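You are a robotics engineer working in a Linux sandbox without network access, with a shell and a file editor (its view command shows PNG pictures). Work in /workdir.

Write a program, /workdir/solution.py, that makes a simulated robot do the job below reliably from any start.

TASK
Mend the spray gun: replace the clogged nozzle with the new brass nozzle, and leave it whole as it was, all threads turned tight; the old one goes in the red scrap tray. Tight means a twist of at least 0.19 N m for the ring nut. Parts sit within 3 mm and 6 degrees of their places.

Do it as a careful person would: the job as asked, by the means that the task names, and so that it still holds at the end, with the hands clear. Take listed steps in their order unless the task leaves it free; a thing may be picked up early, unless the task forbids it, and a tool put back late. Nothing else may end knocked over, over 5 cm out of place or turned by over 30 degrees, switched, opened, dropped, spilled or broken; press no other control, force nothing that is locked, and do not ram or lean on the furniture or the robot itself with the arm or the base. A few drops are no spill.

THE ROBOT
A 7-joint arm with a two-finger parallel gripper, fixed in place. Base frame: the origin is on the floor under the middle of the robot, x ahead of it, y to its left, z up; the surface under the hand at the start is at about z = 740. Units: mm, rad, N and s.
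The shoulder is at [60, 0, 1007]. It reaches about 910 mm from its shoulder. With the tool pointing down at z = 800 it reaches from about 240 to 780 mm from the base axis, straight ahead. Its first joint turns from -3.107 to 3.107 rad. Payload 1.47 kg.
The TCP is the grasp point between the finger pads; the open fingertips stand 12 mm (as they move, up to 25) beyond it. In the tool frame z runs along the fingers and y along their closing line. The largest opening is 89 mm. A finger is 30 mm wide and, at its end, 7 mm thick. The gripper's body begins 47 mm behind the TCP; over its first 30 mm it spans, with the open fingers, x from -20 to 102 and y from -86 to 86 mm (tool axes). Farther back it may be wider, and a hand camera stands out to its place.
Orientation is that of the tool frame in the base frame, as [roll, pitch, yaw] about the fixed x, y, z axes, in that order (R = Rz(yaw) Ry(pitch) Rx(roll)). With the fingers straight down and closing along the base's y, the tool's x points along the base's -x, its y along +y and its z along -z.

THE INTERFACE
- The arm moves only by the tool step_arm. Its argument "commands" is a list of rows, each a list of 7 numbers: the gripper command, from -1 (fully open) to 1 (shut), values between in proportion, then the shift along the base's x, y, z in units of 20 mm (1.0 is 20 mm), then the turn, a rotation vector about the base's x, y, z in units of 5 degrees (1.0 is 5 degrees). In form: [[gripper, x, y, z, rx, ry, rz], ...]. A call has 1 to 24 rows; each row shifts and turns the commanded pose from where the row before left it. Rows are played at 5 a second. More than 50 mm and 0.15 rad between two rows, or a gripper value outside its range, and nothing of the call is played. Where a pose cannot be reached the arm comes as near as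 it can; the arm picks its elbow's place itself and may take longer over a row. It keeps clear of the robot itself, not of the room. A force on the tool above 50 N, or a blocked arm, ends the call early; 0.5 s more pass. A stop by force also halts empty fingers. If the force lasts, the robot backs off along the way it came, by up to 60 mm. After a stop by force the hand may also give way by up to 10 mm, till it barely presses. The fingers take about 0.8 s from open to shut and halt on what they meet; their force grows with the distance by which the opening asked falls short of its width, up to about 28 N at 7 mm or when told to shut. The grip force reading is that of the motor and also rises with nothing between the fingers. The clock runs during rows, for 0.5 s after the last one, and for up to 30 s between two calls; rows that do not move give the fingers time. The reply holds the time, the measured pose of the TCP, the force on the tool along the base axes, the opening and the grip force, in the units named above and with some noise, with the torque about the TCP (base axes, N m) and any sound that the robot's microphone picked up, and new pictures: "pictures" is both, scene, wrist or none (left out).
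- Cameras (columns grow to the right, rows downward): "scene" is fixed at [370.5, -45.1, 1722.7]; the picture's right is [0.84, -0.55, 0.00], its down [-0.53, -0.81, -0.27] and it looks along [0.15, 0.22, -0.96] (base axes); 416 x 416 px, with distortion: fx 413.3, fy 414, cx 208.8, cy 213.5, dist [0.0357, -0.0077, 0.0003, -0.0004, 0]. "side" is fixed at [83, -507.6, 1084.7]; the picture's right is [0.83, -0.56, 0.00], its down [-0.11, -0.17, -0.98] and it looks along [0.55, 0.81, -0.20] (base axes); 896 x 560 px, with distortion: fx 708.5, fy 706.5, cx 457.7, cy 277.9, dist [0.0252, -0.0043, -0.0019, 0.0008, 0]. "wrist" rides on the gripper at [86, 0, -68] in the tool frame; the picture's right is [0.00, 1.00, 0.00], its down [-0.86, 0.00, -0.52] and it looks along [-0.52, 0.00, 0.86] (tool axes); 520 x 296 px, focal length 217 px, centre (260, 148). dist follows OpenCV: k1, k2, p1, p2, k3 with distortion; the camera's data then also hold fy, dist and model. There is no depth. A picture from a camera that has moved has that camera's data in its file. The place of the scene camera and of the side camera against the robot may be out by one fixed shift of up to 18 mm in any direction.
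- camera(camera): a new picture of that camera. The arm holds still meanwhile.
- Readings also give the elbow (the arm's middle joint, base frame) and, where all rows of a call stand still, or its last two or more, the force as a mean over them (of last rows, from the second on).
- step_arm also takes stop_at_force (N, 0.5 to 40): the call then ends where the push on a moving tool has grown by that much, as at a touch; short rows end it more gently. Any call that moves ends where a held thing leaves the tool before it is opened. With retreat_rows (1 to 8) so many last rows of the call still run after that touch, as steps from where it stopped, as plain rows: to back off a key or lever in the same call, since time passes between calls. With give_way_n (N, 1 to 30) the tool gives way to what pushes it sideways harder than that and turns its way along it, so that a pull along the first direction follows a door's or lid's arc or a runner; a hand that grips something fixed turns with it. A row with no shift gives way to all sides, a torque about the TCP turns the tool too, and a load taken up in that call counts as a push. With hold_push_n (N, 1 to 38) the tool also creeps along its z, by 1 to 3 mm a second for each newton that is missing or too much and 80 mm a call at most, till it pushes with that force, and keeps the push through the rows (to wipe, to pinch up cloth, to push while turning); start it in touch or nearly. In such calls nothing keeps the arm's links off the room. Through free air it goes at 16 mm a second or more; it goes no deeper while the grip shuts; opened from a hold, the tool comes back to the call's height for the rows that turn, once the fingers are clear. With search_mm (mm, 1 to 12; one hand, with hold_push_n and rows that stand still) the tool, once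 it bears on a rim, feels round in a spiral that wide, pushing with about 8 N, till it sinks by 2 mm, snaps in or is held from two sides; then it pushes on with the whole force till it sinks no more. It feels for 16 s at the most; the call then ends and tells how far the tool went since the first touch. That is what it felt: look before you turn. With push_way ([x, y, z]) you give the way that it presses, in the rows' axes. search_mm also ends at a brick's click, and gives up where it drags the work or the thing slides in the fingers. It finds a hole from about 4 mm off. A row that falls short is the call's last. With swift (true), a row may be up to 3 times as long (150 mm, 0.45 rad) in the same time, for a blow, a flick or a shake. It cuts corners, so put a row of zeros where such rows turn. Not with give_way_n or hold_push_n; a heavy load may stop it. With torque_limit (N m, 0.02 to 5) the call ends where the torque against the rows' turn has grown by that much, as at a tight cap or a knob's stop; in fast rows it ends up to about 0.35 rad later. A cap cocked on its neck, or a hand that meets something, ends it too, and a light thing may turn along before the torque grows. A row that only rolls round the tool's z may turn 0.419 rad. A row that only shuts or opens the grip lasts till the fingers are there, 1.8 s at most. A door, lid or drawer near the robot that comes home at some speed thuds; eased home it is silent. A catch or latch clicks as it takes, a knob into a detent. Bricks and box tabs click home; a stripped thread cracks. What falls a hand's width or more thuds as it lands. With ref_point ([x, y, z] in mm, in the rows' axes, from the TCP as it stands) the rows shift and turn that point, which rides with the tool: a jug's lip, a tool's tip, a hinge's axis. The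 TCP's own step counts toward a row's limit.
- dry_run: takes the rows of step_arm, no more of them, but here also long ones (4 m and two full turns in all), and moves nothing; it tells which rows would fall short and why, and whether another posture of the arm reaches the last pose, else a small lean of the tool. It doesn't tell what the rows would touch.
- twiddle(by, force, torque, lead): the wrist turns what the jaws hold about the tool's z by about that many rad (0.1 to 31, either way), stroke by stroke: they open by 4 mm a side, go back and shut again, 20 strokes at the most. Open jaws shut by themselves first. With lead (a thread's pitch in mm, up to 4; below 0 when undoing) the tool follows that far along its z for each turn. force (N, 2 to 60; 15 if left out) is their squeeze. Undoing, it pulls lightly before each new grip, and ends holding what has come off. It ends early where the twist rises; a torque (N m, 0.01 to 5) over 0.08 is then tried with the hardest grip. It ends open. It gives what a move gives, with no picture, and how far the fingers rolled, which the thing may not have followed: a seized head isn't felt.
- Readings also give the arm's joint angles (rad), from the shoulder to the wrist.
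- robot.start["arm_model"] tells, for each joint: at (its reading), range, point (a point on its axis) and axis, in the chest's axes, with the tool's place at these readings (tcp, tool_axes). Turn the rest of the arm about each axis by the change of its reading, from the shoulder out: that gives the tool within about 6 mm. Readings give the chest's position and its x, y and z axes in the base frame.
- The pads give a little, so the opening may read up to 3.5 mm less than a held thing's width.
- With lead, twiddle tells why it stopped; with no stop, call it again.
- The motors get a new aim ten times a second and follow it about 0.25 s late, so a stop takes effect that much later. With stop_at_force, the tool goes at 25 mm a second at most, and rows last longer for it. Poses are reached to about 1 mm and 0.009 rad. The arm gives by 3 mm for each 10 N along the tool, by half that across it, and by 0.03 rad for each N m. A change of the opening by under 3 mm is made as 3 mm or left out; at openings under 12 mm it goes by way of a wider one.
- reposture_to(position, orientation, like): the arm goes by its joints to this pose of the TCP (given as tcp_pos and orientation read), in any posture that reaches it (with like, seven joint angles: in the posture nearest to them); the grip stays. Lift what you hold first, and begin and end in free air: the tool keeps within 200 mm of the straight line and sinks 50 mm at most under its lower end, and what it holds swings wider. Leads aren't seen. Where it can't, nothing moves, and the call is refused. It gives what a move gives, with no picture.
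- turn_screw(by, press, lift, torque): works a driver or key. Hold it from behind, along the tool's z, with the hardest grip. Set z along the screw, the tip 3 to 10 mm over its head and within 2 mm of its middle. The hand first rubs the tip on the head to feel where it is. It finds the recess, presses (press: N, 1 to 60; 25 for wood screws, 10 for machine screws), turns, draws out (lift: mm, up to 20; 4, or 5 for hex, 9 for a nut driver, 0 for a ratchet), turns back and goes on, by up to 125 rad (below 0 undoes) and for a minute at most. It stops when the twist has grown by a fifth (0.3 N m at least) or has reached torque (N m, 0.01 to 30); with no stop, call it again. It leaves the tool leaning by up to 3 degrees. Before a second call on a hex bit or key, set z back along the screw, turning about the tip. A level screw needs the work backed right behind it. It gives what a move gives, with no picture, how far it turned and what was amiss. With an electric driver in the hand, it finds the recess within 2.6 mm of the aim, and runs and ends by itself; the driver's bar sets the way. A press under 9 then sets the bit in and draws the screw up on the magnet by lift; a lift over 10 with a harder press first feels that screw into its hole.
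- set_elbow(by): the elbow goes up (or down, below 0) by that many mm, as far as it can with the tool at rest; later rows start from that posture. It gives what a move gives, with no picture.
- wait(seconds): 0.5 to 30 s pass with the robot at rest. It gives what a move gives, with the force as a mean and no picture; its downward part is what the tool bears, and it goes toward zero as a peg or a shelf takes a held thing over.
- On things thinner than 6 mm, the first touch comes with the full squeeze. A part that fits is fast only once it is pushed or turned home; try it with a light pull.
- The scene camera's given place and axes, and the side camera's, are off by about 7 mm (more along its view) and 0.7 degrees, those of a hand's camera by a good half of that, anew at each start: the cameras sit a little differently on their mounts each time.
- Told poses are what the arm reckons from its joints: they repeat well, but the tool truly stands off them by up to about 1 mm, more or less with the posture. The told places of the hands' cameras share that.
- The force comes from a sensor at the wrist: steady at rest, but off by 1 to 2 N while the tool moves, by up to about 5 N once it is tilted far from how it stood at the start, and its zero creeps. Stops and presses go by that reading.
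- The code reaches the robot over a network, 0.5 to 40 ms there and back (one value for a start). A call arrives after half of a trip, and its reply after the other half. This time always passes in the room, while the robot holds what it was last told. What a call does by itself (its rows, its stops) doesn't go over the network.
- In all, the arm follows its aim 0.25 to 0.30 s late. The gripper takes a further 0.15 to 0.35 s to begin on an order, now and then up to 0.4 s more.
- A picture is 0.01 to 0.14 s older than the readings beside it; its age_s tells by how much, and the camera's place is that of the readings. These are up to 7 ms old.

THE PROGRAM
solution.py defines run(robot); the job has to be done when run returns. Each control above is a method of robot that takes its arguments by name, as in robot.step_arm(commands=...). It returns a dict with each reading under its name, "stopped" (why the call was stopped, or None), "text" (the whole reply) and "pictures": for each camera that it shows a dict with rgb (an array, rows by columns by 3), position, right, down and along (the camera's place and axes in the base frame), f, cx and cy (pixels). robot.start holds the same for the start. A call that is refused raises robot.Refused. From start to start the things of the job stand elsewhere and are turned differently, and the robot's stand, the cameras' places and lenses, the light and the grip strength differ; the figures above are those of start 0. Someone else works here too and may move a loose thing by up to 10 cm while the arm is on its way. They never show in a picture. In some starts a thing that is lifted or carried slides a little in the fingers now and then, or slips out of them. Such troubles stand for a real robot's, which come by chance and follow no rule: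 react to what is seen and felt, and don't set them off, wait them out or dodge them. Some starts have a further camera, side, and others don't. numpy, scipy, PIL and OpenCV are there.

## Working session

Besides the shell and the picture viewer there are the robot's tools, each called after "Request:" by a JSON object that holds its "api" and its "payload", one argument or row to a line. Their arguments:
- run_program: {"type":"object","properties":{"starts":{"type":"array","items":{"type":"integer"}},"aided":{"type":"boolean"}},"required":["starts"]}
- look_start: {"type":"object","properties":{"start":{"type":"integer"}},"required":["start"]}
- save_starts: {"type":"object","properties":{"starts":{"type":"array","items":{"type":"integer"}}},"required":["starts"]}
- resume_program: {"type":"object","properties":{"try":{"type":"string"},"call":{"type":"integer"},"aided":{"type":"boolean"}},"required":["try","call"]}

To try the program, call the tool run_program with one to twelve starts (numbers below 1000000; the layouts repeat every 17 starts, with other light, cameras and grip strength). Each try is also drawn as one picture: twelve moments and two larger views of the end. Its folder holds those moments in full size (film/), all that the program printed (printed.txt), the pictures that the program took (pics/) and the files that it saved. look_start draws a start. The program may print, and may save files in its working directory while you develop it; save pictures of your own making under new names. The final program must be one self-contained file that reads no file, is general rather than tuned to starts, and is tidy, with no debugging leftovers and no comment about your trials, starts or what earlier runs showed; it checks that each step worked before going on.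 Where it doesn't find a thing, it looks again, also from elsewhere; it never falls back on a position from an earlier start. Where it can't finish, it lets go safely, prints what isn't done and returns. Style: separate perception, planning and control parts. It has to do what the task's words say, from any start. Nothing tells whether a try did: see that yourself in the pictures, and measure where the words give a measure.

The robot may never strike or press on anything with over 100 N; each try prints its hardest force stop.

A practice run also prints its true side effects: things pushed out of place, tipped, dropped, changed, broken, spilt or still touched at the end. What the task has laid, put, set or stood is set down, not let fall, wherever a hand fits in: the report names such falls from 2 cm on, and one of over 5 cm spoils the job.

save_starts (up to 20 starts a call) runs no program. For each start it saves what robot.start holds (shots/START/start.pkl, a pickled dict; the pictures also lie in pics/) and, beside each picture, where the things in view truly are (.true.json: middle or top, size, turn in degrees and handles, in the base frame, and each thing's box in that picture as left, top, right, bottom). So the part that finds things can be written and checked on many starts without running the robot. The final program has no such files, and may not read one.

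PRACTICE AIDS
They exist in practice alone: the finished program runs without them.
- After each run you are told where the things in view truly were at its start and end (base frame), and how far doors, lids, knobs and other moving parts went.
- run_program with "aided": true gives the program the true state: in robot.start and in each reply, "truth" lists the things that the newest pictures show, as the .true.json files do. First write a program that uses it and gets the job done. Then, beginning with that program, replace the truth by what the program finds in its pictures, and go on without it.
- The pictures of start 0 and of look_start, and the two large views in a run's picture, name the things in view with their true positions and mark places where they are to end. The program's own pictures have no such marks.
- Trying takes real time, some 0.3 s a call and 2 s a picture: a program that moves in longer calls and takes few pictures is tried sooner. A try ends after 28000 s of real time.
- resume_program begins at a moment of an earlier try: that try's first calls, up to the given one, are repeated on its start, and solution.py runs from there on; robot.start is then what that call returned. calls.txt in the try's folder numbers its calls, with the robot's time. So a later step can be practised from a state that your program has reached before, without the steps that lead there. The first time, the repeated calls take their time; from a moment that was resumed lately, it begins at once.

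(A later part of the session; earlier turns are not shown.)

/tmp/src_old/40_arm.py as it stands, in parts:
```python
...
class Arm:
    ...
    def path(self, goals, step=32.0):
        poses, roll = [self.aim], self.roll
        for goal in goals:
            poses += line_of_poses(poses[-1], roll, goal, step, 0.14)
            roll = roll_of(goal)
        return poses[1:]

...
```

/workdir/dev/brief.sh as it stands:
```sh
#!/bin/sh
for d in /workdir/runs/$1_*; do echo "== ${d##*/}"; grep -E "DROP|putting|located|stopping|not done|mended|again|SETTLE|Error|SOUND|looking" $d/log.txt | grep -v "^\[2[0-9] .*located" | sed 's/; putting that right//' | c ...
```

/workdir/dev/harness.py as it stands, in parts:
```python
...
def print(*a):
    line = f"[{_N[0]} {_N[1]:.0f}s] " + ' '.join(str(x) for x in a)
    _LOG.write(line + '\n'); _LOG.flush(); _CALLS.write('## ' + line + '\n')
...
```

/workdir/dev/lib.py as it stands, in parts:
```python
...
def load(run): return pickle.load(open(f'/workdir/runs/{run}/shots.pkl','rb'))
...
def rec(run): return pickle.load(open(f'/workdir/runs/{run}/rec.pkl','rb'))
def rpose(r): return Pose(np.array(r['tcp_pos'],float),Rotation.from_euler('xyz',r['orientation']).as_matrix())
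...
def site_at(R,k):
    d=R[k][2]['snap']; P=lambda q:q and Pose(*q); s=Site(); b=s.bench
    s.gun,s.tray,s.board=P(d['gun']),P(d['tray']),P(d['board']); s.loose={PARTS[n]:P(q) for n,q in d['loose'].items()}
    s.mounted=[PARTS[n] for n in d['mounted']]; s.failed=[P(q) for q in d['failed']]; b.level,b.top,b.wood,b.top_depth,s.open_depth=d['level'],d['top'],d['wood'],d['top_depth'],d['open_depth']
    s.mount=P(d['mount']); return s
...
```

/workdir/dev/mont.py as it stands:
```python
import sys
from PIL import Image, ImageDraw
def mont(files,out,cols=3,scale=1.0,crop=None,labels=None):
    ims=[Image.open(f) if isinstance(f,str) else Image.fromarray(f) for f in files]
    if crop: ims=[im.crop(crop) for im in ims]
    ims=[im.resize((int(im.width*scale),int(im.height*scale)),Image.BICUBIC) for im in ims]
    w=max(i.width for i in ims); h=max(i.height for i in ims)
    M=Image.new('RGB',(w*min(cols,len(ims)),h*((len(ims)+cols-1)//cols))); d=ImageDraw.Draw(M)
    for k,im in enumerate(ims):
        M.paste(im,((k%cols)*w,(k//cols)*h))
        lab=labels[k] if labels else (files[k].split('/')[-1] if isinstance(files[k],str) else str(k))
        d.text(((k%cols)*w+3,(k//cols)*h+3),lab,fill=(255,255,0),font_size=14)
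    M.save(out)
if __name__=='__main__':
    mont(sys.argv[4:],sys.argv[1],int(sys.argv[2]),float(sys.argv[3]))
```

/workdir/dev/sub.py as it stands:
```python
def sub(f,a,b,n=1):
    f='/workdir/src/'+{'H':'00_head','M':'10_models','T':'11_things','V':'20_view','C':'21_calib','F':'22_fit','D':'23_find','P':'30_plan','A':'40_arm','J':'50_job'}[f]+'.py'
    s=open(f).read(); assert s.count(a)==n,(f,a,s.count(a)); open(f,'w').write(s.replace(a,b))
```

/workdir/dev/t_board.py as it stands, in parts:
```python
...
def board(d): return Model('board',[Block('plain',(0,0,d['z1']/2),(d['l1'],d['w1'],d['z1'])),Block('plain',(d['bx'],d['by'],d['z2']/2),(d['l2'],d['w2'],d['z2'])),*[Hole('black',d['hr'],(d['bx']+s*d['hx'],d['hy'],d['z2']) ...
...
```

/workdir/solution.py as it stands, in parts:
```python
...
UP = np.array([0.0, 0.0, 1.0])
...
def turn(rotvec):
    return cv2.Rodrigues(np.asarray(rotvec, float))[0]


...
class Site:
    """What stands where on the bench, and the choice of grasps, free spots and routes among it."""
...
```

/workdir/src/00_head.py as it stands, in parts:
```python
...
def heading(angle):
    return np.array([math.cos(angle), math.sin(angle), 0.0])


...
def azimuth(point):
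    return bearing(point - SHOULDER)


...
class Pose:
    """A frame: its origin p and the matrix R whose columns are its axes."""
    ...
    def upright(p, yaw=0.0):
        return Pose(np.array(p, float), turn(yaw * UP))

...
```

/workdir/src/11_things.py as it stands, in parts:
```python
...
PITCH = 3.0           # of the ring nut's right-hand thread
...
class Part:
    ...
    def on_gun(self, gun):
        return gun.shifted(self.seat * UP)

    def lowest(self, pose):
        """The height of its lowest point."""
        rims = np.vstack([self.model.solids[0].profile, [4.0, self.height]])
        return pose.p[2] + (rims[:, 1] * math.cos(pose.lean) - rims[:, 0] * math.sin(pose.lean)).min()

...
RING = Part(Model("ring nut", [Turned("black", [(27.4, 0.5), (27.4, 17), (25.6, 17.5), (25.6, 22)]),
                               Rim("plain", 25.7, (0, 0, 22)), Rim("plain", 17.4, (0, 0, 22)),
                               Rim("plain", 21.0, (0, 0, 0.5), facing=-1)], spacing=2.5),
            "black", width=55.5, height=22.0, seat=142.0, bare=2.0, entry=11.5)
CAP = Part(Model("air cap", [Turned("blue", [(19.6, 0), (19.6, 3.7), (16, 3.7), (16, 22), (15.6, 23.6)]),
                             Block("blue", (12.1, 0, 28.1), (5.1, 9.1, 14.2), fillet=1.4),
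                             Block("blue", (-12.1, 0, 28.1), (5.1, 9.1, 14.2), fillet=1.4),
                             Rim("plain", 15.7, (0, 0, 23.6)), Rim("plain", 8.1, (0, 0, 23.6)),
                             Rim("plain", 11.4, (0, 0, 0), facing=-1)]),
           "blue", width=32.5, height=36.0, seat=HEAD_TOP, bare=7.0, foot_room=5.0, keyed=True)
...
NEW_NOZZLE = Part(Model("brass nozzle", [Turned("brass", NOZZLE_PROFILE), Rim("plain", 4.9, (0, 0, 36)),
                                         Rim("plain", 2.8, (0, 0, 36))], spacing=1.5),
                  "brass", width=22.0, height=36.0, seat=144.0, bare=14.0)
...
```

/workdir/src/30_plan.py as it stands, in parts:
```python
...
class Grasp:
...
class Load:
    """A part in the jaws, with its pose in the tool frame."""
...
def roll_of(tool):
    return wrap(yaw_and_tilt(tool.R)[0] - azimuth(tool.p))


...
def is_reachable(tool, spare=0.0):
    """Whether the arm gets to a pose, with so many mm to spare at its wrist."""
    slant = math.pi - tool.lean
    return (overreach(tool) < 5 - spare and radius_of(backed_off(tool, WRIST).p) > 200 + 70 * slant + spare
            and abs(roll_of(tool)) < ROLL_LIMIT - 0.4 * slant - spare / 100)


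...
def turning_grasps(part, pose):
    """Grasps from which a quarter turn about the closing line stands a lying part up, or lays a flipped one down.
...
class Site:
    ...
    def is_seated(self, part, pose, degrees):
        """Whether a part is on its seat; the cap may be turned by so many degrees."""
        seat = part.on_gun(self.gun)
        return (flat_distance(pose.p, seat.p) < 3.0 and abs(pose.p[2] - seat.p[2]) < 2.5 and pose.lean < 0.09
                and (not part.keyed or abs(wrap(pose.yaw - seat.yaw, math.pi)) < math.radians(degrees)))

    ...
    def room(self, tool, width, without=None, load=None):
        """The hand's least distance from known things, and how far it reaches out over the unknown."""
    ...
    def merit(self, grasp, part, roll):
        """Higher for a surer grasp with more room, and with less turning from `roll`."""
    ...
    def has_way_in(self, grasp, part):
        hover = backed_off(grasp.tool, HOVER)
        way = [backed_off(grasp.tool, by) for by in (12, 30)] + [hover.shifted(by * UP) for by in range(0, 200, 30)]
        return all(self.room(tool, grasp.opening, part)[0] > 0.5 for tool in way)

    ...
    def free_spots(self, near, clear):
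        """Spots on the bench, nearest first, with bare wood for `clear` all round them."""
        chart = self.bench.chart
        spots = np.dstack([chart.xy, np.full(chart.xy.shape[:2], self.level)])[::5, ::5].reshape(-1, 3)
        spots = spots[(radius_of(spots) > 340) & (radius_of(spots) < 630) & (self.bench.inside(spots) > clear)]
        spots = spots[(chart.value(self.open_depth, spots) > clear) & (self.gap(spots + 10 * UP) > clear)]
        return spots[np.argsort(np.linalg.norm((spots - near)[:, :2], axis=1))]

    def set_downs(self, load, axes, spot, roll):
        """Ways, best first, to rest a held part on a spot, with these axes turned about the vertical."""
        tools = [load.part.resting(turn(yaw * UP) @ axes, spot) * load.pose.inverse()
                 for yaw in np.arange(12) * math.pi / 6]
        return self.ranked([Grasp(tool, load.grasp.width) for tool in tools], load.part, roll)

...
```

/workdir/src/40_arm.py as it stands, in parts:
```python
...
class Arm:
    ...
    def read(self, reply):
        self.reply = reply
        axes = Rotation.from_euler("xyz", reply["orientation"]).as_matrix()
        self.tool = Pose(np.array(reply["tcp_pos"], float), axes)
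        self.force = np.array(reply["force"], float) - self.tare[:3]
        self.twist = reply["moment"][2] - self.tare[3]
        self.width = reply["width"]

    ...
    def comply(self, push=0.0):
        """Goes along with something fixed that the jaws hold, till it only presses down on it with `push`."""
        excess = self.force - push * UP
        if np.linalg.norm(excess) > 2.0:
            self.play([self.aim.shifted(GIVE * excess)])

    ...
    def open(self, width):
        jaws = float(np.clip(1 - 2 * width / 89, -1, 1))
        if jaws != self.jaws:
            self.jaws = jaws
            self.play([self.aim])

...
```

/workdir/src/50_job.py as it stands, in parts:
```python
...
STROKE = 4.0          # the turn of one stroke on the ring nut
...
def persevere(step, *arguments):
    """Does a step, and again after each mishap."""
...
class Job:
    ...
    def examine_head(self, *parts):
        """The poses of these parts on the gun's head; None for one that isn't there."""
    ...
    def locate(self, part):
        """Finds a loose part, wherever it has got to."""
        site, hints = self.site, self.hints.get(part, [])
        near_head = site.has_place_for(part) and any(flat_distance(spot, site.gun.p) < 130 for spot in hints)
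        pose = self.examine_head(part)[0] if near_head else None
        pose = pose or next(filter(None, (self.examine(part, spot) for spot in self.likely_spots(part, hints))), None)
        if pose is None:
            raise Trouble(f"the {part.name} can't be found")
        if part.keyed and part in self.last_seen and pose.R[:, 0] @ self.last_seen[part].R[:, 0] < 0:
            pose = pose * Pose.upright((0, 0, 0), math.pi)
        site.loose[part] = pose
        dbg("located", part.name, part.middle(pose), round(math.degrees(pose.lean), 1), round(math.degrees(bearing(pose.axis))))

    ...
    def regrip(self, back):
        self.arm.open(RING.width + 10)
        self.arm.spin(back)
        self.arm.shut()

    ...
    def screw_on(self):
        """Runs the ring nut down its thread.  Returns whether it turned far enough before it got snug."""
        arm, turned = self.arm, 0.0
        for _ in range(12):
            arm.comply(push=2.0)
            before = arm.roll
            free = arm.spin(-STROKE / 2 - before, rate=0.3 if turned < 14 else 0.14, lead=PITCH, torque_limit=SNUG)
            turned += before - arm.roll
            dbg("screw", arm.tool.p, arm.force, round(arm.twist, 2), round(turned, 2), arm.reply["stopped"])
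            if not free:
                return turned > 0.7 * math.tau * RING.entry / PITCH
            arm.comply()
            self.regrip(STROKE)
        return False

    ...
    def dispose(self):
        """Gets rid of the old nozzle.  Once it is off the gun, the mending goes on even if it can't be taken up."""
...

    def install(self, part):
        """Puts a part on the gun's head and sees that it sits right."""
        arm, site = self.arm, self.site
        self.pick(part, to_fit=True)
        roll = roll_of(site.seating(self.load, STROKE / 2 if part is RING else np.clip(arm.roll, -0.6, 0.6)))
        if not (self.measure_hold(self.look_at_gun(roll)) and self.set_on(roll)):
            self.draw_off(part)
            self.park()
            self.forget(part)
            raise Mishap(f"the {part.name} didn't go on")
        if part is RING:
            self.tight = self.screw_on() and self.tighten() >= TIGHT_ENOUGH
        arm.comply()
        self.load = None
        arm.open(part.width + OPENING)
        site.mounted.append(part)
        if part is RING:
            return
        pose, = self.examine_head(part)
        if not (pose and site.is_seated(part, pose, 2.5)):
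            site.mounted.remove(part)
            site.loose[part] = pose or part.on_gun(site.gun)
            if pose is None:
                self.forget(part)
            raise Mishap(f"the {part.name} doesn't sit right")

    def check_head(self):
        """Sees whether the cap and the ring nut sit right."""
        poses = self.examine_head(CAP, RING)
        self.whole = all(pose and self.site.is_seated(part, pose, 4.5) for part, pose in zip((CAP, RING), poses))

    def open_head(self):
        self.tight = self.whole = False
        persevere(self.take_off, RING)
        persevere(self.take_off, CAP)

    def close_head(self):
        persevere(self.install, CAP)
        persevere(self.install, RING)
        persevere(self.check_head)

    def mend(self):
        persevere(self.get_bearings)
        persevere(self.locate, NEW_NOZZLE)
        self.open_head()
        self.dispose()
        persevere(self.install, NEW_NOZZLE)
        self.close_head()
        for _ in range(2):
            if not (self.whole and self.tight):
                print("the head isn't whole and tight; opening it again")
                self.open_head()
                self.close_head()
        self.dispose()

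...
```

```bash
cd /workdir && cat dev/lib.py | head -80
```

```text
import glob,pickle,sys,os,time,json
sys.path.insert(0,'/workdir/dev')
from mont import mont
for _f in sorted(glob.glob('/workdir/src/*.py')):
    exec(compile(open(_f).read(),_f,'exec'))
dbg=print
def view_of(s):
    r=s['read']
    if s['cam']!='wrist': return View(s['pic'])
    return View(s['pic'],Pose(np.array(r['tcp_pos'],float),Rotation.from_euler('xyz',r['orientation']).as_matrix()),r['width'])
def load(run): return pickle.load(open(f'/workdir/runs/{run}/shots.pkl','rb'))
def tru(S,name):
    for s in (S if isinstance(S,list) else [S]):
        for t in s['truth'] or []:
            if t['name']==name: return t
SURVEYS=[os.path.basename(p) for p in sorted(glob.glob('/workdir/runs/00[78]_*'))]
np.set_printoptions(precision=2,suppress=True,linewidth=170)
def overlay(v,items,scale=4,size=(130,110),centre=None,gamma=0.7,screens=()):
    """crop around first item with the outlines drawn"""
    E=[EdgeEvidence(m,p,v,screens,3) for m,p in items]
    c=centre if centre is not None else (E[0].pixels.min(0)+E[0].pixels.max(0))/2 if len(E[0].pixels) else v.size/2
    o=np.array(c)-np.array(size)/2
    M=np.array([[scale,0,-o[0]*scale],[0,scale,-o[1]*scale]],float)
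    im=cv2.warpAffine(v.rgb,M,(int(size[0]*scale),int(size[1]*scale)),flags=cv2.INTER_CUBIC)
    im=np.ascontiguousarray((255*(np.clip(im,0,255)/255)**gamma).astype(np.uint8))
    for e in E:
        for q,s in zip(e.pixels,e.support()):
            cv2.circle(im,tuple(int(round(x)) for x in (q-o)*scale),1,(0,255,0) if s>0.3 else (255,0,255),-1)
    return im
def mount_of(run):
    C=pickle.load(open('/workdir/dev/calib.pkl','rb')); st=run.split('_')[1]
    for (r,n),(p,R,z,_) in C.items():
        if r.split('_')[1]==st and n==11: return Pose(p,R),z
def tpose(t,z=740):
    h=t['size'][2]
    return Pose.upright(np.array(t['centre'])-[0,0,h/2-(z-740)],math.radians(t['yaw']))
def rec(run): return pickle.load(open(f'/workdir/runs/{run}/rec.pkl','rb'))
def rpose(r): return Pose(np.array(r['tcp_pos'],float),Rotation.from_euler('xyz',r['orientation']).as_matrix())
def rview(r,mount=None):
    v=View(r['pictures']['wrist'],rpose(r),r['width'])
    return v.remount(mount) if mount else v
def replay_job(run, upto=None, hook=None):
    """runs the solution.py of that run against its own record; returns its namespace and job"""
    src=open(f'/workdir/runs/{run}/solution.py').read().split('# ---- dev harness ----')[0]
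    import types
    mod=types.ModuleType('old'); sys.modules['old']=mod; ns=mod.__dict__; exec(compile(src,'old','exec'),ns); ns['print']=ns['dbg']=lambda *a:None
    R=rec(run); k=[0]
    class Stop(BaseException): pass
    class Rob:
        start=R[0][2]; Refused=ValueError
        def __getattr__(s,name):
            def call(**kw):
                k[0]+=1
                if k[0]>=len(R) or (upto and k[0]>upto): raise Stop()
                if hook: hook(k[0],job)
                return R[k[0]][2]
            return call
    job=ns['Job'](Rob())
    try: job.mend()
    except Stop: pass
    except Exception as e: print('ended',e)
    return ns,job
def mount_run(run):
    f=f'/workdir/runs/{run}/mount.pkl'
    if not os.path.exists(f):
        ns,job=replay_job(run,24); pickle.dump((job.arm.mount.p,job.arm.mount.R,job.site.level),open(f,'wb'))
    p,R,z=pickle.load(open(f,'rb')); return Pose(p,R),z
def truth(r,name):
    return next((t for t in r.get('truth') or [] if t['name']==name),None)

PARTS={p.name:p for p in (RING,CAP,OLD_NOZZLE,NEW_NOZZLE)}
def site_at(R,k):
    d=R[k][2]['snap']; P=lambda q:q and Pose(*q); s=Site(); b=s.bench
    s.gun,s.tray,s.board=P(d['gun']),P(d['tray']),P(d['board']); s.loose={PARTS[n]:P(q) for n,q in d['loose'].items()}
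    s.mounted=[PARTS[n] for n in d['mounted']]; s.failed=[P(q) for q in d['failed']]; b.level,b.top,b.wood,b.top_depth,s.open_depth=d['level'],d['top'],d['wood'],d['top_depth'],d['open_depth']
    s.mount=P(d['mount']); return s
def pics(R,lo=1,hi=9999): return [k for k,(n,kw,r) in enumerate(R) if lo<=k<=hi and 'wrist' in (r.get('pictures') or {})]
def case(c):
    s=site_at([(0,0,c)],0); return s,[rview(r,s.mount) for r in c['shots']]
def cases(kind,name=None):
```

```bash
cd /workdir && cat dev/t_capyaw.py; python3 dev/t_capyaw.py 016 020 024 2>&1 | cut -c1-150 | tail -50; cat dev/sub.py; cat dev/x_drop3.py
```

```text
import sys,re; sys.path.insert(0,'/workdir/dev')
from lib import *
rows=[]
for d in [d for a in sys.argv[1:] for d in sorted(glob.glob(f'/workdir/runs/{a}_*'))]:
    R=rec(os.path.basename(d)); out=[]
    for line in open(d+'/log.txt'):
        m=re.match(r'\[(\d+) \d+s\] head air cap .*\(array\(\[([^\]]*)\]\), ([\d.-]+), ([\d.-]+), ([\d.]+)',line)
        if m and abs(float(m[2].split(',')[2]))<2.5:
            k=int(m[1]); t,g=truth(R[k][2],'air cap'),truth(R[k][2],'plaster spray gun')
            if t and g and abs(wrap(t['yaw']-g['yaw'],180))<12: out.append((wrap(t['yaw']-g['yaw'],180),wrap(float(m[4]),180),'ring nut' in R[k][2]['snap']['mounted']))
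    rows+=out; print(os.path.basename(d),' '.join('%s%+.0f/%+.1f'%('R'*r,a,b) for a,b,r in out),end=' | ')
A=np.array(rows,float); print()
for r in (0,1):
    B=A[A[:,2]==r]; e=B[:,1]-B[:,0]; print(r,len(B),'true',B[:,0].mean().round(2),B[:,0].std().round(2),'err',e.mean().round(2),e.std().round(2),np.abs(e).max())
Traceback (most recent call last):
  File "/workdir/dev/t_capyaw.py", line 10, in <module>
    if t and g and abs(wrap(t['yaw']-g['yaw'],180))<12: out.append((wrap(t['yaw']-g['yaw'],180),wrap(float(m[4]),180),'ring nut' in R[k][2]['snap']['m
                                                                                                                                    ~~~~~~~^^^^^^^^
KeyError: 'snap'
def sub(f,a,b,n=1):
    f='/workdir/src/'+{'H':'00_head','M':'10_models','T':'11_things','V':'20_view','C':'21_calib','F':'22_fit','D':'23_find','P':'30_plan','A':'40_arm','J':'50_job'}[f]+'.py'
    s=open(f).read(); assert s.count(a)==n,(f,a,s.count(a)); open(f,'w').write(s.replace(a,b))


# ---- stress: let parts go over the head's edge, or early in a carry ----
_S = dict(job=None, load=None, count=None, rng=None, per={})
_SEED, _P_HEAD, _P_BENCH = 1, 0.7, 0.35
_play = Arm.play
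def _release(self, load, poses):
    rows = self.rows(poses) + [[0.0] * 7] * 3
    for row in rows[max(len(poses) - 1, 0) if _S['fly'] else len(poses) + 1:]: row[0] = float(np.clip(1 - 2 * (load.grasp.width + 10) / 89, -1, 1))
    _S['per'][load.part] = _S['per'].get(load.part, 0) + 1
    self.read(self.robot.step_arm(commands=rows))
    self.read(self.robot.step_arm(commands=[[1.0] + [0.0] * 6]))
    t = next((t for t in self.reply.get('truth') or [] if t['name'] == load.part.name), None)
    print('DROP', load.part.name, self.tool.p, '->', t and (t['centre'], t['yaw'], t['tilt']))
    self.aim = self.tool; _S['count'] = None
    return False
def _stress(self, poses, **options):
    job, rng = _S['job'], _S['rng']
    load = job.load if job else None
    if load is None or load.part in job.site.mounted or self.jaws != 1 or options or not poses:
        return _play(self, poses, **options)
    if _S['load'] is not load:
        _S['load'] = load
        off = flat_distance(self.aim.p, job.site.gun.p) < 20 and self.aim.p[2] > job.site.level + 150
        if off and self.aim.p[2] < job.site.level + 220: _S['load'] = None; return _play(self, poses, **options)
        n = _S['per'].get(load.part, 0); _S['fly'] = not off; _S['count'] = None
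        if off and n < 1 and rng.random() < _P_HEAD:
            return _release(self, load, [self.aim.shifted(rng.uniform(3, 14) * heading(rng.uniform(0, 6.3)) - rng.uniform(0, 10) * UP)])
        if not off and n < 2 and rng.random() < _P_BENCH * (2 if load.part is OLD_NOZZLE else 1): _S['count'] = rng.uniform(30, 330)
    if _S['count'] is None: return _play(self, poses, **options)
    way = np.cumsum([np.linalg.norm(b.p - a.p) for a, b in zip([self.aim, *poses], poses)])
    if way[-1] < _S['count']:
        _S['count'] -= way[-1]
        return _play(self, poses, **options)
    return _release(self, load, poses[:min(int(np.searchsorted(way, _S['count'])) + 1, 20)])
Arm.play = _stress
_init = Job.__init__
def _init2(self, robot):
    _init(self, robot); _S['job'] = self
    _S['rng'] = np.random.default_rng(int(np.asarray(robot.start['pictures']['wrist']['rgb'], float).sum()) + _SEED)
Job.__init__ = _init2
```

```bash
cd /workdir && ls -d runs/*_start* | sed 's/_start.*//' | sort | uniq -c | tr '\n' ' '; python3 dev/t_capyaw.py 017 018 020 021 024 2>&1 | cut -c1-3000 | tail -5; grep -h "set on ring" runs/0{17,18,20,21,24}_*/log.txt | sed 's/.*True \[\([^]]*\)\].*/\1/' | awk '{print $3}' | sort -n | tr '\n' ' '
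```

```text
      1 runs/002       1 runs/003       1 runs/004       1 runs/005       1 runs/006       2 runs/007       8 runs/008       1 runs/009       1 runs/010       2 runs/011       1 runs/012       1 runs/013       1 runs/014       3 runs/015       6 runs/016      12 runs/017      12 runs/018       6 runs/019       8 runs/020      12 runs/021       1 runs/022       1 runs/023      12 runs/024 Traceback (most recent call last):
  File "/workdir/dev/t_capyaw.py", line 10, in <module>
    if t and g and abs(wrap(t['yaw']-g['yaw'],180))<12: out.append((wrap(t['yaw']-g['yaw'],180),wrap(float(m[4]),180),'ring nut' in R[k][2]['snap']['mounted']))
                                                                                                                                    ~~~~~~~^^^^^^^^
KeyError: 'snap'
-2. -2. -1.9 -1.8 -1.8 -1.8 -1.8 -1.8 -1.6 -1.4 -1.4 -1.3 -1.2 -1.2 -1.1 -1.1 -1.1 -1.1 -1. -1. -1. -1. -0.9 -0.8 -0.8 -0.8 -0.8 -0.7 -0.7 -0.7 -0.6 -0.4 -0.4 -0.3 -0.3 1.7 7.2 7.6 
```

```bash
cd /workdir && cat > /tmp/ed.py <<'E'
exec(open('/workdir/dev/sub.py').read())
sub('J','''        for _ in range(12):
            arm.comply(push=2.0)
''','''        for _ in range(12):
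            arm.comply()
            self.regrip(STROKE / 2 - arm.roll)    # the first time, this lets the nut settle on its thread
            arm.comply(push=2.0)
''')
sub('J','''                return turned > 0.7 * math.tau * RING.entry / PITCH
            arm.comply()
            self.regrip(STROKE)
''','''                return turned > 0.7 * math.tau * RING.entry / PITCH
''')
sub('J','''    def install(self, part):
        """Puts a part on the gun's head and sees that it sits right."""
''','''    def put_on(self, part):
        """Takes a part to the gun's head and lets go of it there; the ring nut is screwed tight first."""
''')
sub('J','''        site.mounted.append(part)
        if part is RING:
            return
        pose, = self.examine_head(part)
        if not (pose and site.is_seated(part, pose, 2.5)):
            site.mounted.remove(part)
            site.loose[part] = pose or part.on_gun(site.gun)
            if pose is None:
''','''        site.mounted.append(part)

    def install(self, part):
        """Sees that a part sits right on the gun's head, after putting it there if need be."""
        site = self.site
        if part not in site.mounted:
            self.put_on(part)
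        pose, = self.examine_head(part)
        if not (pose and site.is_seated(part, pose, 2.5)):
            site.mounted.remove(part)
            seat = part.on_gun(site.gun)
            site.loose[part] = part.turned_like(pose or seat, seat)
            if pose is None:
''')
sub('J','''        if part.keyed and part in self.last_seen and pose.R[:, 0] @ self.last_seen[part].R[:, 0] < 0:
            pose = pose * Pose.upright((0, 0, 0), math.pi)
        site.loose[part] = pose
''','''        site.loose[part] = part.turned_like(pose, self.last_seen.get(part, pose))
''')
sub('T','''    def lowest(self, pose):
''','''    def turned_like(self, pose, other):
        """Of the cap's two poses that look alike, the one that is nearer to `other`."""
        return pose * Pose.upright((0, 0, 0), math.pi) if self.keyed and pose.R[:, 0] @ other.R[:, 0] < 0 else pose

    def lowest(self, pose):
''')
sub('J','is_seated(part, pose, 4.5)','is_seated(part, pose, 3.5)')
sub('J','''    def open_head(self):
        self.tight = self.whole = False
        persevere(self.take_off, RING)
        persevere(self.take_off, CAP)
''','''    def open_head(self, *parts):
        self.tight = self.whole = False
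        for part in parts:
            persevere(self.take_off, part)
''')
sub('J','persevere(self.install, RING)','persevere(self.put_on, RING)')
sub('J','''        self.open_head()
        self.dispose()
''','''        self.open_head(RING, CAP)
        self.dispose()
''')
sub('J','''                print("the head isn't whole and tight; opening it again")
                self.open_head()
''','''                print("the head isn't whole and tight; taking the ring nut off again")
                self.open_head(RING)
''')
E
python3 /tmp/ed.py && sed -n '/def put_on/,/def leave/p' src/50_job.py
```

```text
    def put_on(self, part):
        """Takes a part to the gun's head and lets go of it there; the ring nut is screwed tight first."""
        arm, site = self.arm, self.site
        self.pick(part, to_fit=True)
        roll = roll_of(site.seating(self.load, STROKE / 2 if part is RING else np.clip(arm.roll, -0.6, 0.6)))
        if not (self.measure_hold(self.look_at_gun(roll)) and self.set_on(roll)):
            self.draw_off(part)
            self.park()
            self.forget(part)
            raise Mishap(f"the {part.name} didn't go on")
        if part is RING:
            self.tight = self.screw_on() and self.tighten() >= TIGHT_ENOUGH
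        arm.comply()
        self.load = None
        arm.open(part.width + OPENING)
        site.mounted.append(part)

    def install(self, part):
        """Sees that a part sits right on the gun's head, after putting it there if need be."""
        site = self.site
        if part not in site.mounted:
            self.put_on(part)
        pose, = self.examine_head(part)
        if not (pose and site.is_seated(part, pose, 2.5)):
            site.mounted.remove(part)
            seat = part.on_gun(site.gun)
            site.loose[part] = part.turned_like(pose or seat, seat)
            if pose is None:
                self.forget(part)
            raise Mishap(f"the {part.name} doesn't sit right")

    def check_head(self):
        """Sees whether the cap and the ring nut sit right."""
        poses = self.examine_head(CAP, RING)
        self.whole = all(pose and self.site.is_seated(part, pose, 3.5) for part, pose in zip((CAP, RING), poses))

    def open_head(self, *parts):
        self.tight = self.whole = False
        for part in parts:
            persevere(self.take_off, part)

    def close_head(self):
        persevere(self.install, CAP)
        persevere(self.put_on, RING)
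        persevere(self.check_head)

    def mend(self):
        persevere(self.get_bearings)
        persevere(self.locate, NEW_NOZZLE)
        self.open_head(RING, CAP)
        self.dispose()
        persevere(self.install, NEW_NOZZLE)
        self.close_head()
        for _ in range(2):
            if not (self.whole and self.tight):
                print("the head isn't whole and tight; taking the ring nut off again")
                self.open_head(RING)
                self.close_head()
        self.dispose()

    def leave(self):
```

```bash
cd /workdir && cat > dev/x_twist.py <<'E'


# ---- stress: the cap is first put on turned, and passes its check ----
_T = dict(first=True, by=None)
_seating, _seated = Site.seating, Site.is_seated
def _s(self, load, roll):
    tool = _seating(self, load, roll)
    if load.part is CAP and _T['first']:
        _T['by'] = _T['by'] or [0.12, -0.3, 0.7][int(self.gun.p[0]) % 3]
        return Pose(tool.p, turn(_T['by'] * UP) @ tool.R)
    return tool
def _i(self, part, pose, degrees):
    if part is CAP and _T['first']:
        _T['first'] = False; print('TWISTED', _T['by'])
        return _seated(self, part, pose, 180)
    return _seated(self, part, pose, degrees)
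Site.seating, Site.is_seated = _s, _i
E
cat dev/build.sh; dev/build.sh dev/x_twist.py && python3 -c "import ast;ast.parse(open('solution.py').read())"
```

```text
#!/bin/sh
cd /workdir
if [ "$1" = final ]; then cat src/*.py | grep -v 'dbg(' > solution.py
else cat src/*.py dev/harness.py $1 > solution.py; fi
python -m py_compile solution.py && wc -l solution.py
2052 solution.py
```

Request:
{"api": "run_program", "payload": {
  "starts": [64,65,66,67],
  "aided": true
}}

```text
start 64: the program ran to its end; ended at 215 s after 106 calls; force stops 0; side effects: none; picture: runs/025_start64/film.png
truly, at the start (base frame, mm): plaster spray gun middle [568.0, 190.0, 818.0], turned -52.0 degrees; brass nozzle middle [539.0, 408.0, 751.0], turned 114.0 degrees; air cap middle [543.0, 222.0, 914.0], turned -52.0 degrees; ring nut middle [543.0, 222.0, 893.0], turned -52.0 degrees; clogged nozzle middle [543.0, 222.0, 902.0], turned -52.0 degrees; gun scrap top [603.0, -14.0, 744.0], turned -83.0 degrees
truly, at the end (base frame, mm): plaster spray gun middle [568.0, 190.0, 818.0], turned -52.0 degrees; brass nozzle middle [540.0, 406.0, 751.0], turned -66.0 degrees; air cap middle [440.0, 25.0, 758.0], turned -82.0 degrees; ring nut middle [415.0, 150.0, 751.0], turned -124.0 degrees; clogged nozzle middle [603.0, -15.0, 762.0], turned -81.0 degrees; gun scrap top [603.0, -14.0, 744.0], turned -83.0 degrees; spares board middle [600.0, 442.0, 751.0], turned -68.0 degrees

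start 65: the program ran to its end; ended at 906 s after 447 calls; force stops 0; side effects: none; picture: runs/025_start65/film.png
truly, at the start (base frame, mm): plaster spray gun middle [519.0, 157.0, 818.0], turned -90.0 degrees; brass nozzle middle [554.0, 348.0, 758.0], turned 131.0 degrees; air cap middle [519.0, 197.0, 914.0], turned -90.0 degrees; ring nut middle [519.0, 197.0, 893.0], turned -90.0 degrees; clogged nozzle middle [519.0, 197.0, 902.0], turned -90.0 degrees; gun scrap top [548.0, -73.0, 744.0], turned -121.0 degrees; spares board middle [535.0, 413.0, 751.0], turned -72.0 degrees
truly, at the end (base frame, mm): plaster spray gun middle [519.0, 157.0, 818.0], turned -90.0 degrees; brass nozzle middle [519.0, 197.0, 902.0], turned 105.0 degrees; air cap middle [519.0, 197.0, 914.0], turned -89.0 degrees; ring nut middle [519.0, 197.0, 893.0], turned 30.0 degrees; clogged nozzle middle [549.0, -73.0, 762.0], turned -120.0 degrees; gun scrap top [548.0, -73.0, 744.0], turned -121.0 degrees; red scrap tray middle [548.0, -73.0, 752.0], turned -121.0 degrees; blue work shorts middle [744.0, -327.0, 773.0], its own corners (two of the hem, then the upper outer ends) [[734.0, -372.0, 741.0], [863.0, -363.0, 741.0], [862.0, -259.0, 746.0], [714.0, -233.0, 742.0]], the middle of its top edge [820.0, -306.0, 741.0], 18% lying open; spray gun leaflet middle [877.0, 113.0, 873.0], turned -101.0 degrees
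truly, parts that move: brown carton left bottom flap turns from 90 (shut) to 0 (open) degrees: 0 at the start, 0 to 0 on the way, 0 at the end; brown carton front bottom flap turns from 90 (shut) to 0 (open) degrees: 0 at the start, 0 to 0 on the way, 0 at the end; brown carton back bottom flap turns from 90 (shut) to 0 (open) degrees: 0 at the start, 0 to 0 on the way, 0 at the end; brown carton right bottom flap turns from 90 (shut) to 0 (open) degrees: -0 at the start, -0 to -0 on the way, -0 at the end

start 66: the program ran to its end; ended at 655 s after 322 calls; force stops 0; side effects: none; picture: runs/025_start66/film.png
truly, at the start (base frame, mm): plaster spray gun middle [683.0, -59.0, 818.0], turned -52.0 degrees; brass nozzle middle [582.0, 238.0, 758.0], turned 10.0 degrees; air cap middle [658.0, -27.0, 914.0], turned -52.0 degrees; ring nut middle [658.0, -27.0, 893.0], turned -52.0 degrees; clogged nozzle middle [658.0, -27.0, 902.0], turned -52.0 degrees; gun scrap top [621.0, -281.0, 744.0], turned -86.0 degrees
truly, at the end (base frame, mm): plaster spray gun middle [683.0, -59.0, 818.0], turned -52.0 degrees; brass nozzle middle [658.0, -28.0, 902.0], turned 3.0 degrees; air cap middle [658.0, -27.0, 914.0], turned -51.0 degrees; ring nut middle [658.0, -27.0, 893.0], turned -131.0 degrees; clogged nozzle middle [620.0, -282.0, 762.0], turned -88.0 degrees; gun scrap top [621.0, -281.0, 744.0], turned -86.0 degrees; red scrap tray middle [621.0, -281.0, 752.0], turned -86.0 degrees; spray gun leaflet middle [926.0, -173.0, 873.0], turned -91.0 degrees; blue work shorts middle [794.0, -527.0, 773.0], its own corners (two of the hem, then the upper outer ends) [[784.0, -572.0, 741.0], [913.0, -563.0, 741.0], [912.0, -459.0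, 746.0], [764.0, -433.0, 742.0]], the middle of its top edge [870.0, -506.0, 741.0], 18% lying open

start 67: the program ran to its end; ended at 647 s after 325 calls; force stops 0; side effects: none; picture: runs/025_start67/film.png
truly, at the start (base frame, mm): plaster spray gun middle [547.0, 150.0, 818.0], turned -130.0 degrees; brass nozzle middle [659.0, 324.0, 758.0], turned -163.0 degrees; air cap middle [573.0, 182.0, 914.0], turned -130.0 degrees; ring nut middle [573.0, 182.0, 893.0], turned -130.0 degrees; clogged nozzle middle [573.0, 182.0, 902.0], turned -130.0 degrees; gun scrap top [565.0, -67.0, 744.0], turned -85.0 degrees
truly, at the end (base frame, mm): plaster spray gun middle [547.0, 150.0, 818.0], turned -130.0 degrees; brass nozzle middle [573.0, 182.0, 902.0], turned 171.0 degrees; air cap middle [574.0, 182.0, 914.0], turned -130.0 degrees; ring nut middle [573.0, 182.0, 893.0], turned -43.0 degrees; clogged nozzle middle [566.0, -69.0, 762.0], turned -160.0 degrees; gun scrap top [565.0, -67.0, 744.0], turned -85.0 degrees; red scrap tray middle [565.0, -67.0, 752.0], turned -85.0 degrees; blue work shorts middle [794.0, -327.0, 773.0], its own corners (two of the hem, then the upper outer ends) [[784.0, -372.0, 741.0], [913.0, -363.0, 741.0], [912.0, -259.0, 746.0], [764.0, -233.0, 742.0]], the middle of its top edge [870.0, -306.0, 741.0], 18% lying open
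```

```bash
cd /workdir && dev/brief.sh 025; tail -25 runs/025_start64/log.txt | cut -c1-200
```

```text
== 025_start64
[104 206s] stopping: there is no free spot for the brass nozzle
[106 215s] not done: the brass nozzle isn't on the gun; the air cap and the ring nut aren't both in place; the ring nut isn't tigh
== 025_start65
[183 363s] the head isn't whole and tight; taking the ring nut off again
[231 456s] the air cap doesn't sit right
[263 538s] search [-1.9 -1.3  6.5] [2.1 1.2 1. ] stopped in row 2: it sank and bears again, or is held from two sides; the command
[267 554s] search [-0.8  0.2 -0.1] [1.4 0.  1.3] stopped in row 2: it sank and bears again, or is held from two sides; the command
[315 638s] the head isn't whole and tight; taking the ring nut off again
[363 734s] the air cap doesn't sit right
[447 906s] the spray gun is mended
== 025_start66
[70 137s] the ring nut has slipped out
[74 144s] located ring nut [515.4 -74.3 750.8] 1.6 -131
[113 229s] search [-1.5  0.7 -1.3] [0.2 0.5 1.2] stopped in row 2: it sank and bears again, or is held from two sides; the command
[191 383s] the head isn't whole and tight; taking the ring nut off again
[241 486s] the air cap doesn't sit right
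[322 655s] the spray gun is mended
== 025_start67
[107 210s] search [-0.7 -0.5 -1.4] [-0.4 -0.2  1.1] stopped in row 2: it sank and bears again, or is held from two sides; the comm
[188 367s] the head isn't whole and tight; taking the ring nut off again
[238 462s] the air cap doesn't sit right
[263 522s] the ring nut has slipped out
[267 529s] located ring nut [414.6 228.2 750.1] 1.0 -160
[325 647s] the spray gun is mended
[16 30s] gun [542.4 219.6 741.5] [0.2 0.3 0. ] -51.9 0.56
[18 34s] gun [542.8 219.9 741.5] [0.4 0.4 0. ] -51.8 0.54
[20 38s] gun [542.2 220.3 741.5] [-0.6  0.4  0. ] -51.9 0.52
[20 38s] calib [3.1 2.6 7.1] 740.510719104238 [542.3 220.  740.6]
[24 50s] examine brass nozzle [544.  406.  741.5] 0.58
[24 50s] located brass nozzle [538.4 406.2 751.4] 91.1 -156
[27 61s] gun [542.3 220.1 740.6] [-0.   0.2  0. ] -51.9 0.57
[32 70s] unscrew [541.  222.5 908.8] [-0.9  2.2 -0.3]
[39 82s] unscrew [542.4 221.7 910.9] [0.  1.5 0.3]
[46 92s] unscrew [542.2 221.4 912.4] [-0.4  2.3 -0.2]
[52 103s] unscrew [542.7 221.3 914.5] [0.  0.3 0.5]
[58 113s] unscrew [542.5 221.2 916.7] [ 0.3 -0.7  0.5]
[64 123s] unscrew [542.6 221.1 917.3] [ 0.4 -0.5 -0.6]
[68 134s] set down ring nut True [-0.  -0.5  1.3] 2.02 0
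[74 146s] gun [542.  220.2 740.6] [-0.3  0.1  0. ] -51.9 0.53
[80 162s] set down air cap True [ 0.1 -0.1  0.5] -1.5 0
[85 170s] gun [542.3 219.7 740.6] [ 0.3 -0.5  0. ] -51.8 0.52
[92 184s] tray (array([ 0.6, -0.9, -1. ]), 0.49)
[94 189s] set down clogged nozzle True [-0.1 -0.2  0.1] -1.4 0
[98 193s] tray (array([-0.1,  1.5,  0. ]), 0.43)
[98 193s] scrap 1.0
[100 200s] pick moving brass nozzle [-0.3  0.1  0. ] 0.7 -0.28 0 36.0 [14.1  0. ]
[104 206s] stopping: there is no free spot for the brass nozzle
[106 215s] not done: the brass nozzle isn't on the gun; the air cap and the ring nut aren't both in place; the ring nut isn't tight
[106 215s] END cpu 20
```

```bash
cd /workdir && cat > /tmp/a.py <<'E'
import sys; sys.path.insert(0,'/workdir/dev')
from lib import *
R=rec('025_start64')
s=site_at(R,99); part=NEW_NOZZLE; pose=s.loose[part]
print(pose.p,pose.axis,s.level,s.board and s.board.p, part.lowest(pose))
for g in turning_grasps(part,pose):
    print(g.tool.p,round(roll_of(g.tool),2),is_reachable(g.tool),s.room(g.tool,g.opening,part),s.merit(g,part,0),s.has_way_in(g,part))
s=site_at(R,104); d=R[104][2]['snap']['load']; print(d)
tool=rpose(R[104][2]); load=Load(part,Pose(*d[1]),Grasp(tool,d[2],d[3]))
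held=tool*load.pose; near=tool.p-80*heading(azimuth(tool.p))
for clear in (85,65,45):
    sp=s.free_spots(near,clear); print(clear,len(sp),sp[:30:6])
    for spot in sp[:30:10]:
        for way in itertools.islice(s.set_downs(load,held.R,spot,0),4):
            p=way.tool*load.pose
            print('  ',spot,round(roll_of(way.tool),2),np.array(s.room(way.tool,way.opening,part)),[(round(roll_of(g.tool),2),is_reachable(g.tool,25),round(s.merit(g,part,0),1),np.array(s.room(g.tool,g.opening,part))) for g in turning_grasps(part,p)])
im=np.dstack([s.bench.top*120+(s.open_depth>0)*60+(s.open_depth>45)*60]*3).astype(np.uint8); im[...,0]=s.bench.wood*200
cv2.imwrite('/tmp/m.png',cv2.resize(im,(700,700)))
E
python3 /tmp/a.py
```

```text
[554.81 413.51 751.79] [-0.91 -0.41 -0.02] 740.510719104238 [599.97 440.29 740.51] 740.5103071758697
[529.22 402.04 771.07] 2.85 False (np.float64(16.403642475851637), np.float64(0.0)) -inf True
[526.44 400.8  767.96] -0.29 True (np.float64(21.306880578210926), np.float64(71.68494967721878)) 8.790253626636769 True
('brass nozzle', (array([18.48,  0.22, 15.44]), array([[ 0.02, -0.01, -1.  ],
       [-0.  ,  1.  , -0.01],
       [ 1.  ,  0.  ,  0.02]])), 22.0, 'moving')
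85 2 [[465.   375.   740.51]]
   [465.   375.   740.51] 0.2 [33.66  0.  ] [(-2.95, False, -inf, array([-1.48, 16.65])), (0.19, True, np.float64(5.8), array([27.81, 84.  ]))]
   [465.   375.   740.51] -0.32 [33.66  0.  ] [(2.8, False, -inf, array([31.64, 53.42])), (-0.34, True, np.float64(-6.4), array([ 30.3 , 132.28]))]
   [465.   375.   740.51] 0.72 [33.66  0.  ] [(-2.42, False, -inf, array([-28.97,   0.  ])), (0.73, True, -inf, array([-49.03,   0.  ]))]
   [465.   375.   740.51] -0.85 [33.66  0.  ] [(2.27, False, -inf, array([31.64, 57.21])), (-0.88, True, np.float64(-7.9), array([ 30.3 , 136.02]))]
65 21 [[ 465.    350.    740.51]
 [ 465.    400.    740.51]
 [ 390.    275.    740.51]
 [ 465.   -100.    740.51]]
   [465.   350.   740.51] 0.23 [20.37  0.  ] [(-2.92, False, -inf, array([-5.22, 16.35])), (0.23, True, np.float64(2.9), array([12.83, 86.65]))]
   [465.   350.   740.51] -0.29 [16.88  0.  ] [(2.83, False, -inf, array([27.37, 56.54])), (-0.31, True, np.float64(-7.3), array([ 30.3 , 135.87]))]
   [465.   350.   740.51] 0.76 [20.02  0.  ] [(-2.38, False, -inf, array([-27.29,   0.  ])), (0.76, True, -inf, array([-33.99,   0.  ]))]
   [465.   350.   740.51] -0.81 [19.56  0.  ] [(2.3, False, -inf, array([31.64, 56.98])), (-0.84, True, np.float64(-8.3), array([ 30.3 , 137.75]))]
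   [415.   300.   740.51] 0.25 [17.28  0.  ] [(-2.9, False, -inf, array([31.36, 67.79])), (0.24, np.False_, -inf, array([ 24.29, 133.74]))]
   [415.   300.   740.51] -0.28 [17.4  0. ] [(2.84, False, -inf, array([ 31.64, 100.92])), (-0.3, np.False_, -inf, array([ 30.3 , 179.64]))]
   [415.   300.   740.51] 0.77 [18.63  0.  ] [(-2.37, False, -inf, array([-12.14,   2.32])), (0.78, True, np.float64(11.6), array([ 7.6 , 29.11]))]
   [415.   300.   740.51] 1.29 [18.15  0.  ] [(-1.84, False, -inf, array([-3.69,  0.  ])), (1.31, True, -inf, array([-41.26,   0.  ]))]
   [ 515.   -125.    740.51] 0.17 [32.64  0.  ] [(-2.98, False, -inf, array([31.64, 44.78])), (0.16, np.False_, -inf, array([ 30.3 , 127.38]))]
   [ 515.   -125.    740.51] 0.69 [48.17  0.  ] [(-2.45, False, -inf, array([31.64, 57.89])), (0.7, True, np.float64(-7.9), array([ 30.3 , 136.81]))]
   [ 515.   -125.    740.51] 1.22 [51.04  0.  ] [(-1.92, False, np.float64(6.9), array([31.64, 72.63])), (1.23, True, np.float64(-17.0), array([ 30.3 , 171.21]))]
   [ 515.   -125.    740.51] 1.74 [38.31  0.  ] [(-1.39, True, np.float64(6.4), array([31.64, 76.7 ])), (1.75, False, np.float64(-19.4), array([ 30.3, 178.6]))]
45 57 [[465.   350.   740.51]
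 [515.   350.   740.51]
 [440.   400.   740.51]
 [465.   425.   740.51]
 [415.   275.   740.51]]
   [465.   350.   740.51] 0.23 [20.37  0.  ] [(-2.92, False, -inf, array([-5.22, 16.35])), (0.23, True, np.float64(2.9), array([12.83, 86.65]))]
   [465.   350.   740.51] -0.29 [16.88  0.  ] [(2.83, False, -inf, array([27.37, 56.54])), (-0.31, True, np.float64(-7.3), array([ 30.3 , 135.87]))]
   [465.   350.   740.51] 0.76 [20.02  0.  ] [(-2.38, False, -inf, array([-27.29,   0.  ])), (0.76, True, -inf, array([-33.99,   0.  ]))]
   [465.   350.   740.51] -0.81 [19.56  0.  ] [(2.3, False, -inf, array([31.64, 56.98])), (-0.84, True, np.float64(-8.3), array([ 30.3 , 137.75]))]
   [465.   400.   740.51] 0.17 [33.66  0.  ] [(-2.98, False, -inf, array([ 5.77, 16.07])), (0.16, True, np.float64(6.6), array([30.3 , 81.03]))]
   [465.   400.   740.51] -0.36 [33.66  0.  ] [(2.77, False, -inf, array([31.64, 50.29])), (-0.38, True, np.float64(-6.2), array([ 30.3 , 131.18]))]
   [465.   400.   740.51] 0.69 [33.66  0.  ] [(-2.45, False, -inf, array([-30.49,   0.  ])), (0.69, True, -inf, array([-60.37,   0.  ]))]
   [465.   400.   740.51] -0.88 [33.66  0.  ] [(2.24, False, -inf, array([31.64, 59.87])), (-0.91, True, np.float64(-10.3), array([ 30.3 , 145.73]))]
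   [415.   300.   740.51] 0.25 [17.28  0.  ] [(-2.9, False, -inf, array([31.36, 67.79])), (0.24, np.False_, -inf, array([ 24.29, 133.74]))]
   [415.   300.   740.51] -0.28 [17.4  0. ] [(2.84, False, -inf, array([ 31.64, 100.92])), (-0.3, np.False_, -inf, array([ 30.3 , 179.64]))]
   [415.   300.   740.51] 0.77 [18.63  0.  ] [(-2.37, False, -inf, array([-12.14,   2.32])), (0.78, True, np.float64(11.6), array([ 7.6 , 29.11]))]
   [415.   300.   740.51] 1.29 [18.15  0.  ] [(-1.84, False, -inf, array([-3.69,  0.  ])), (1.31, True, -inf, array([-41.26,   0.  ]))]
```

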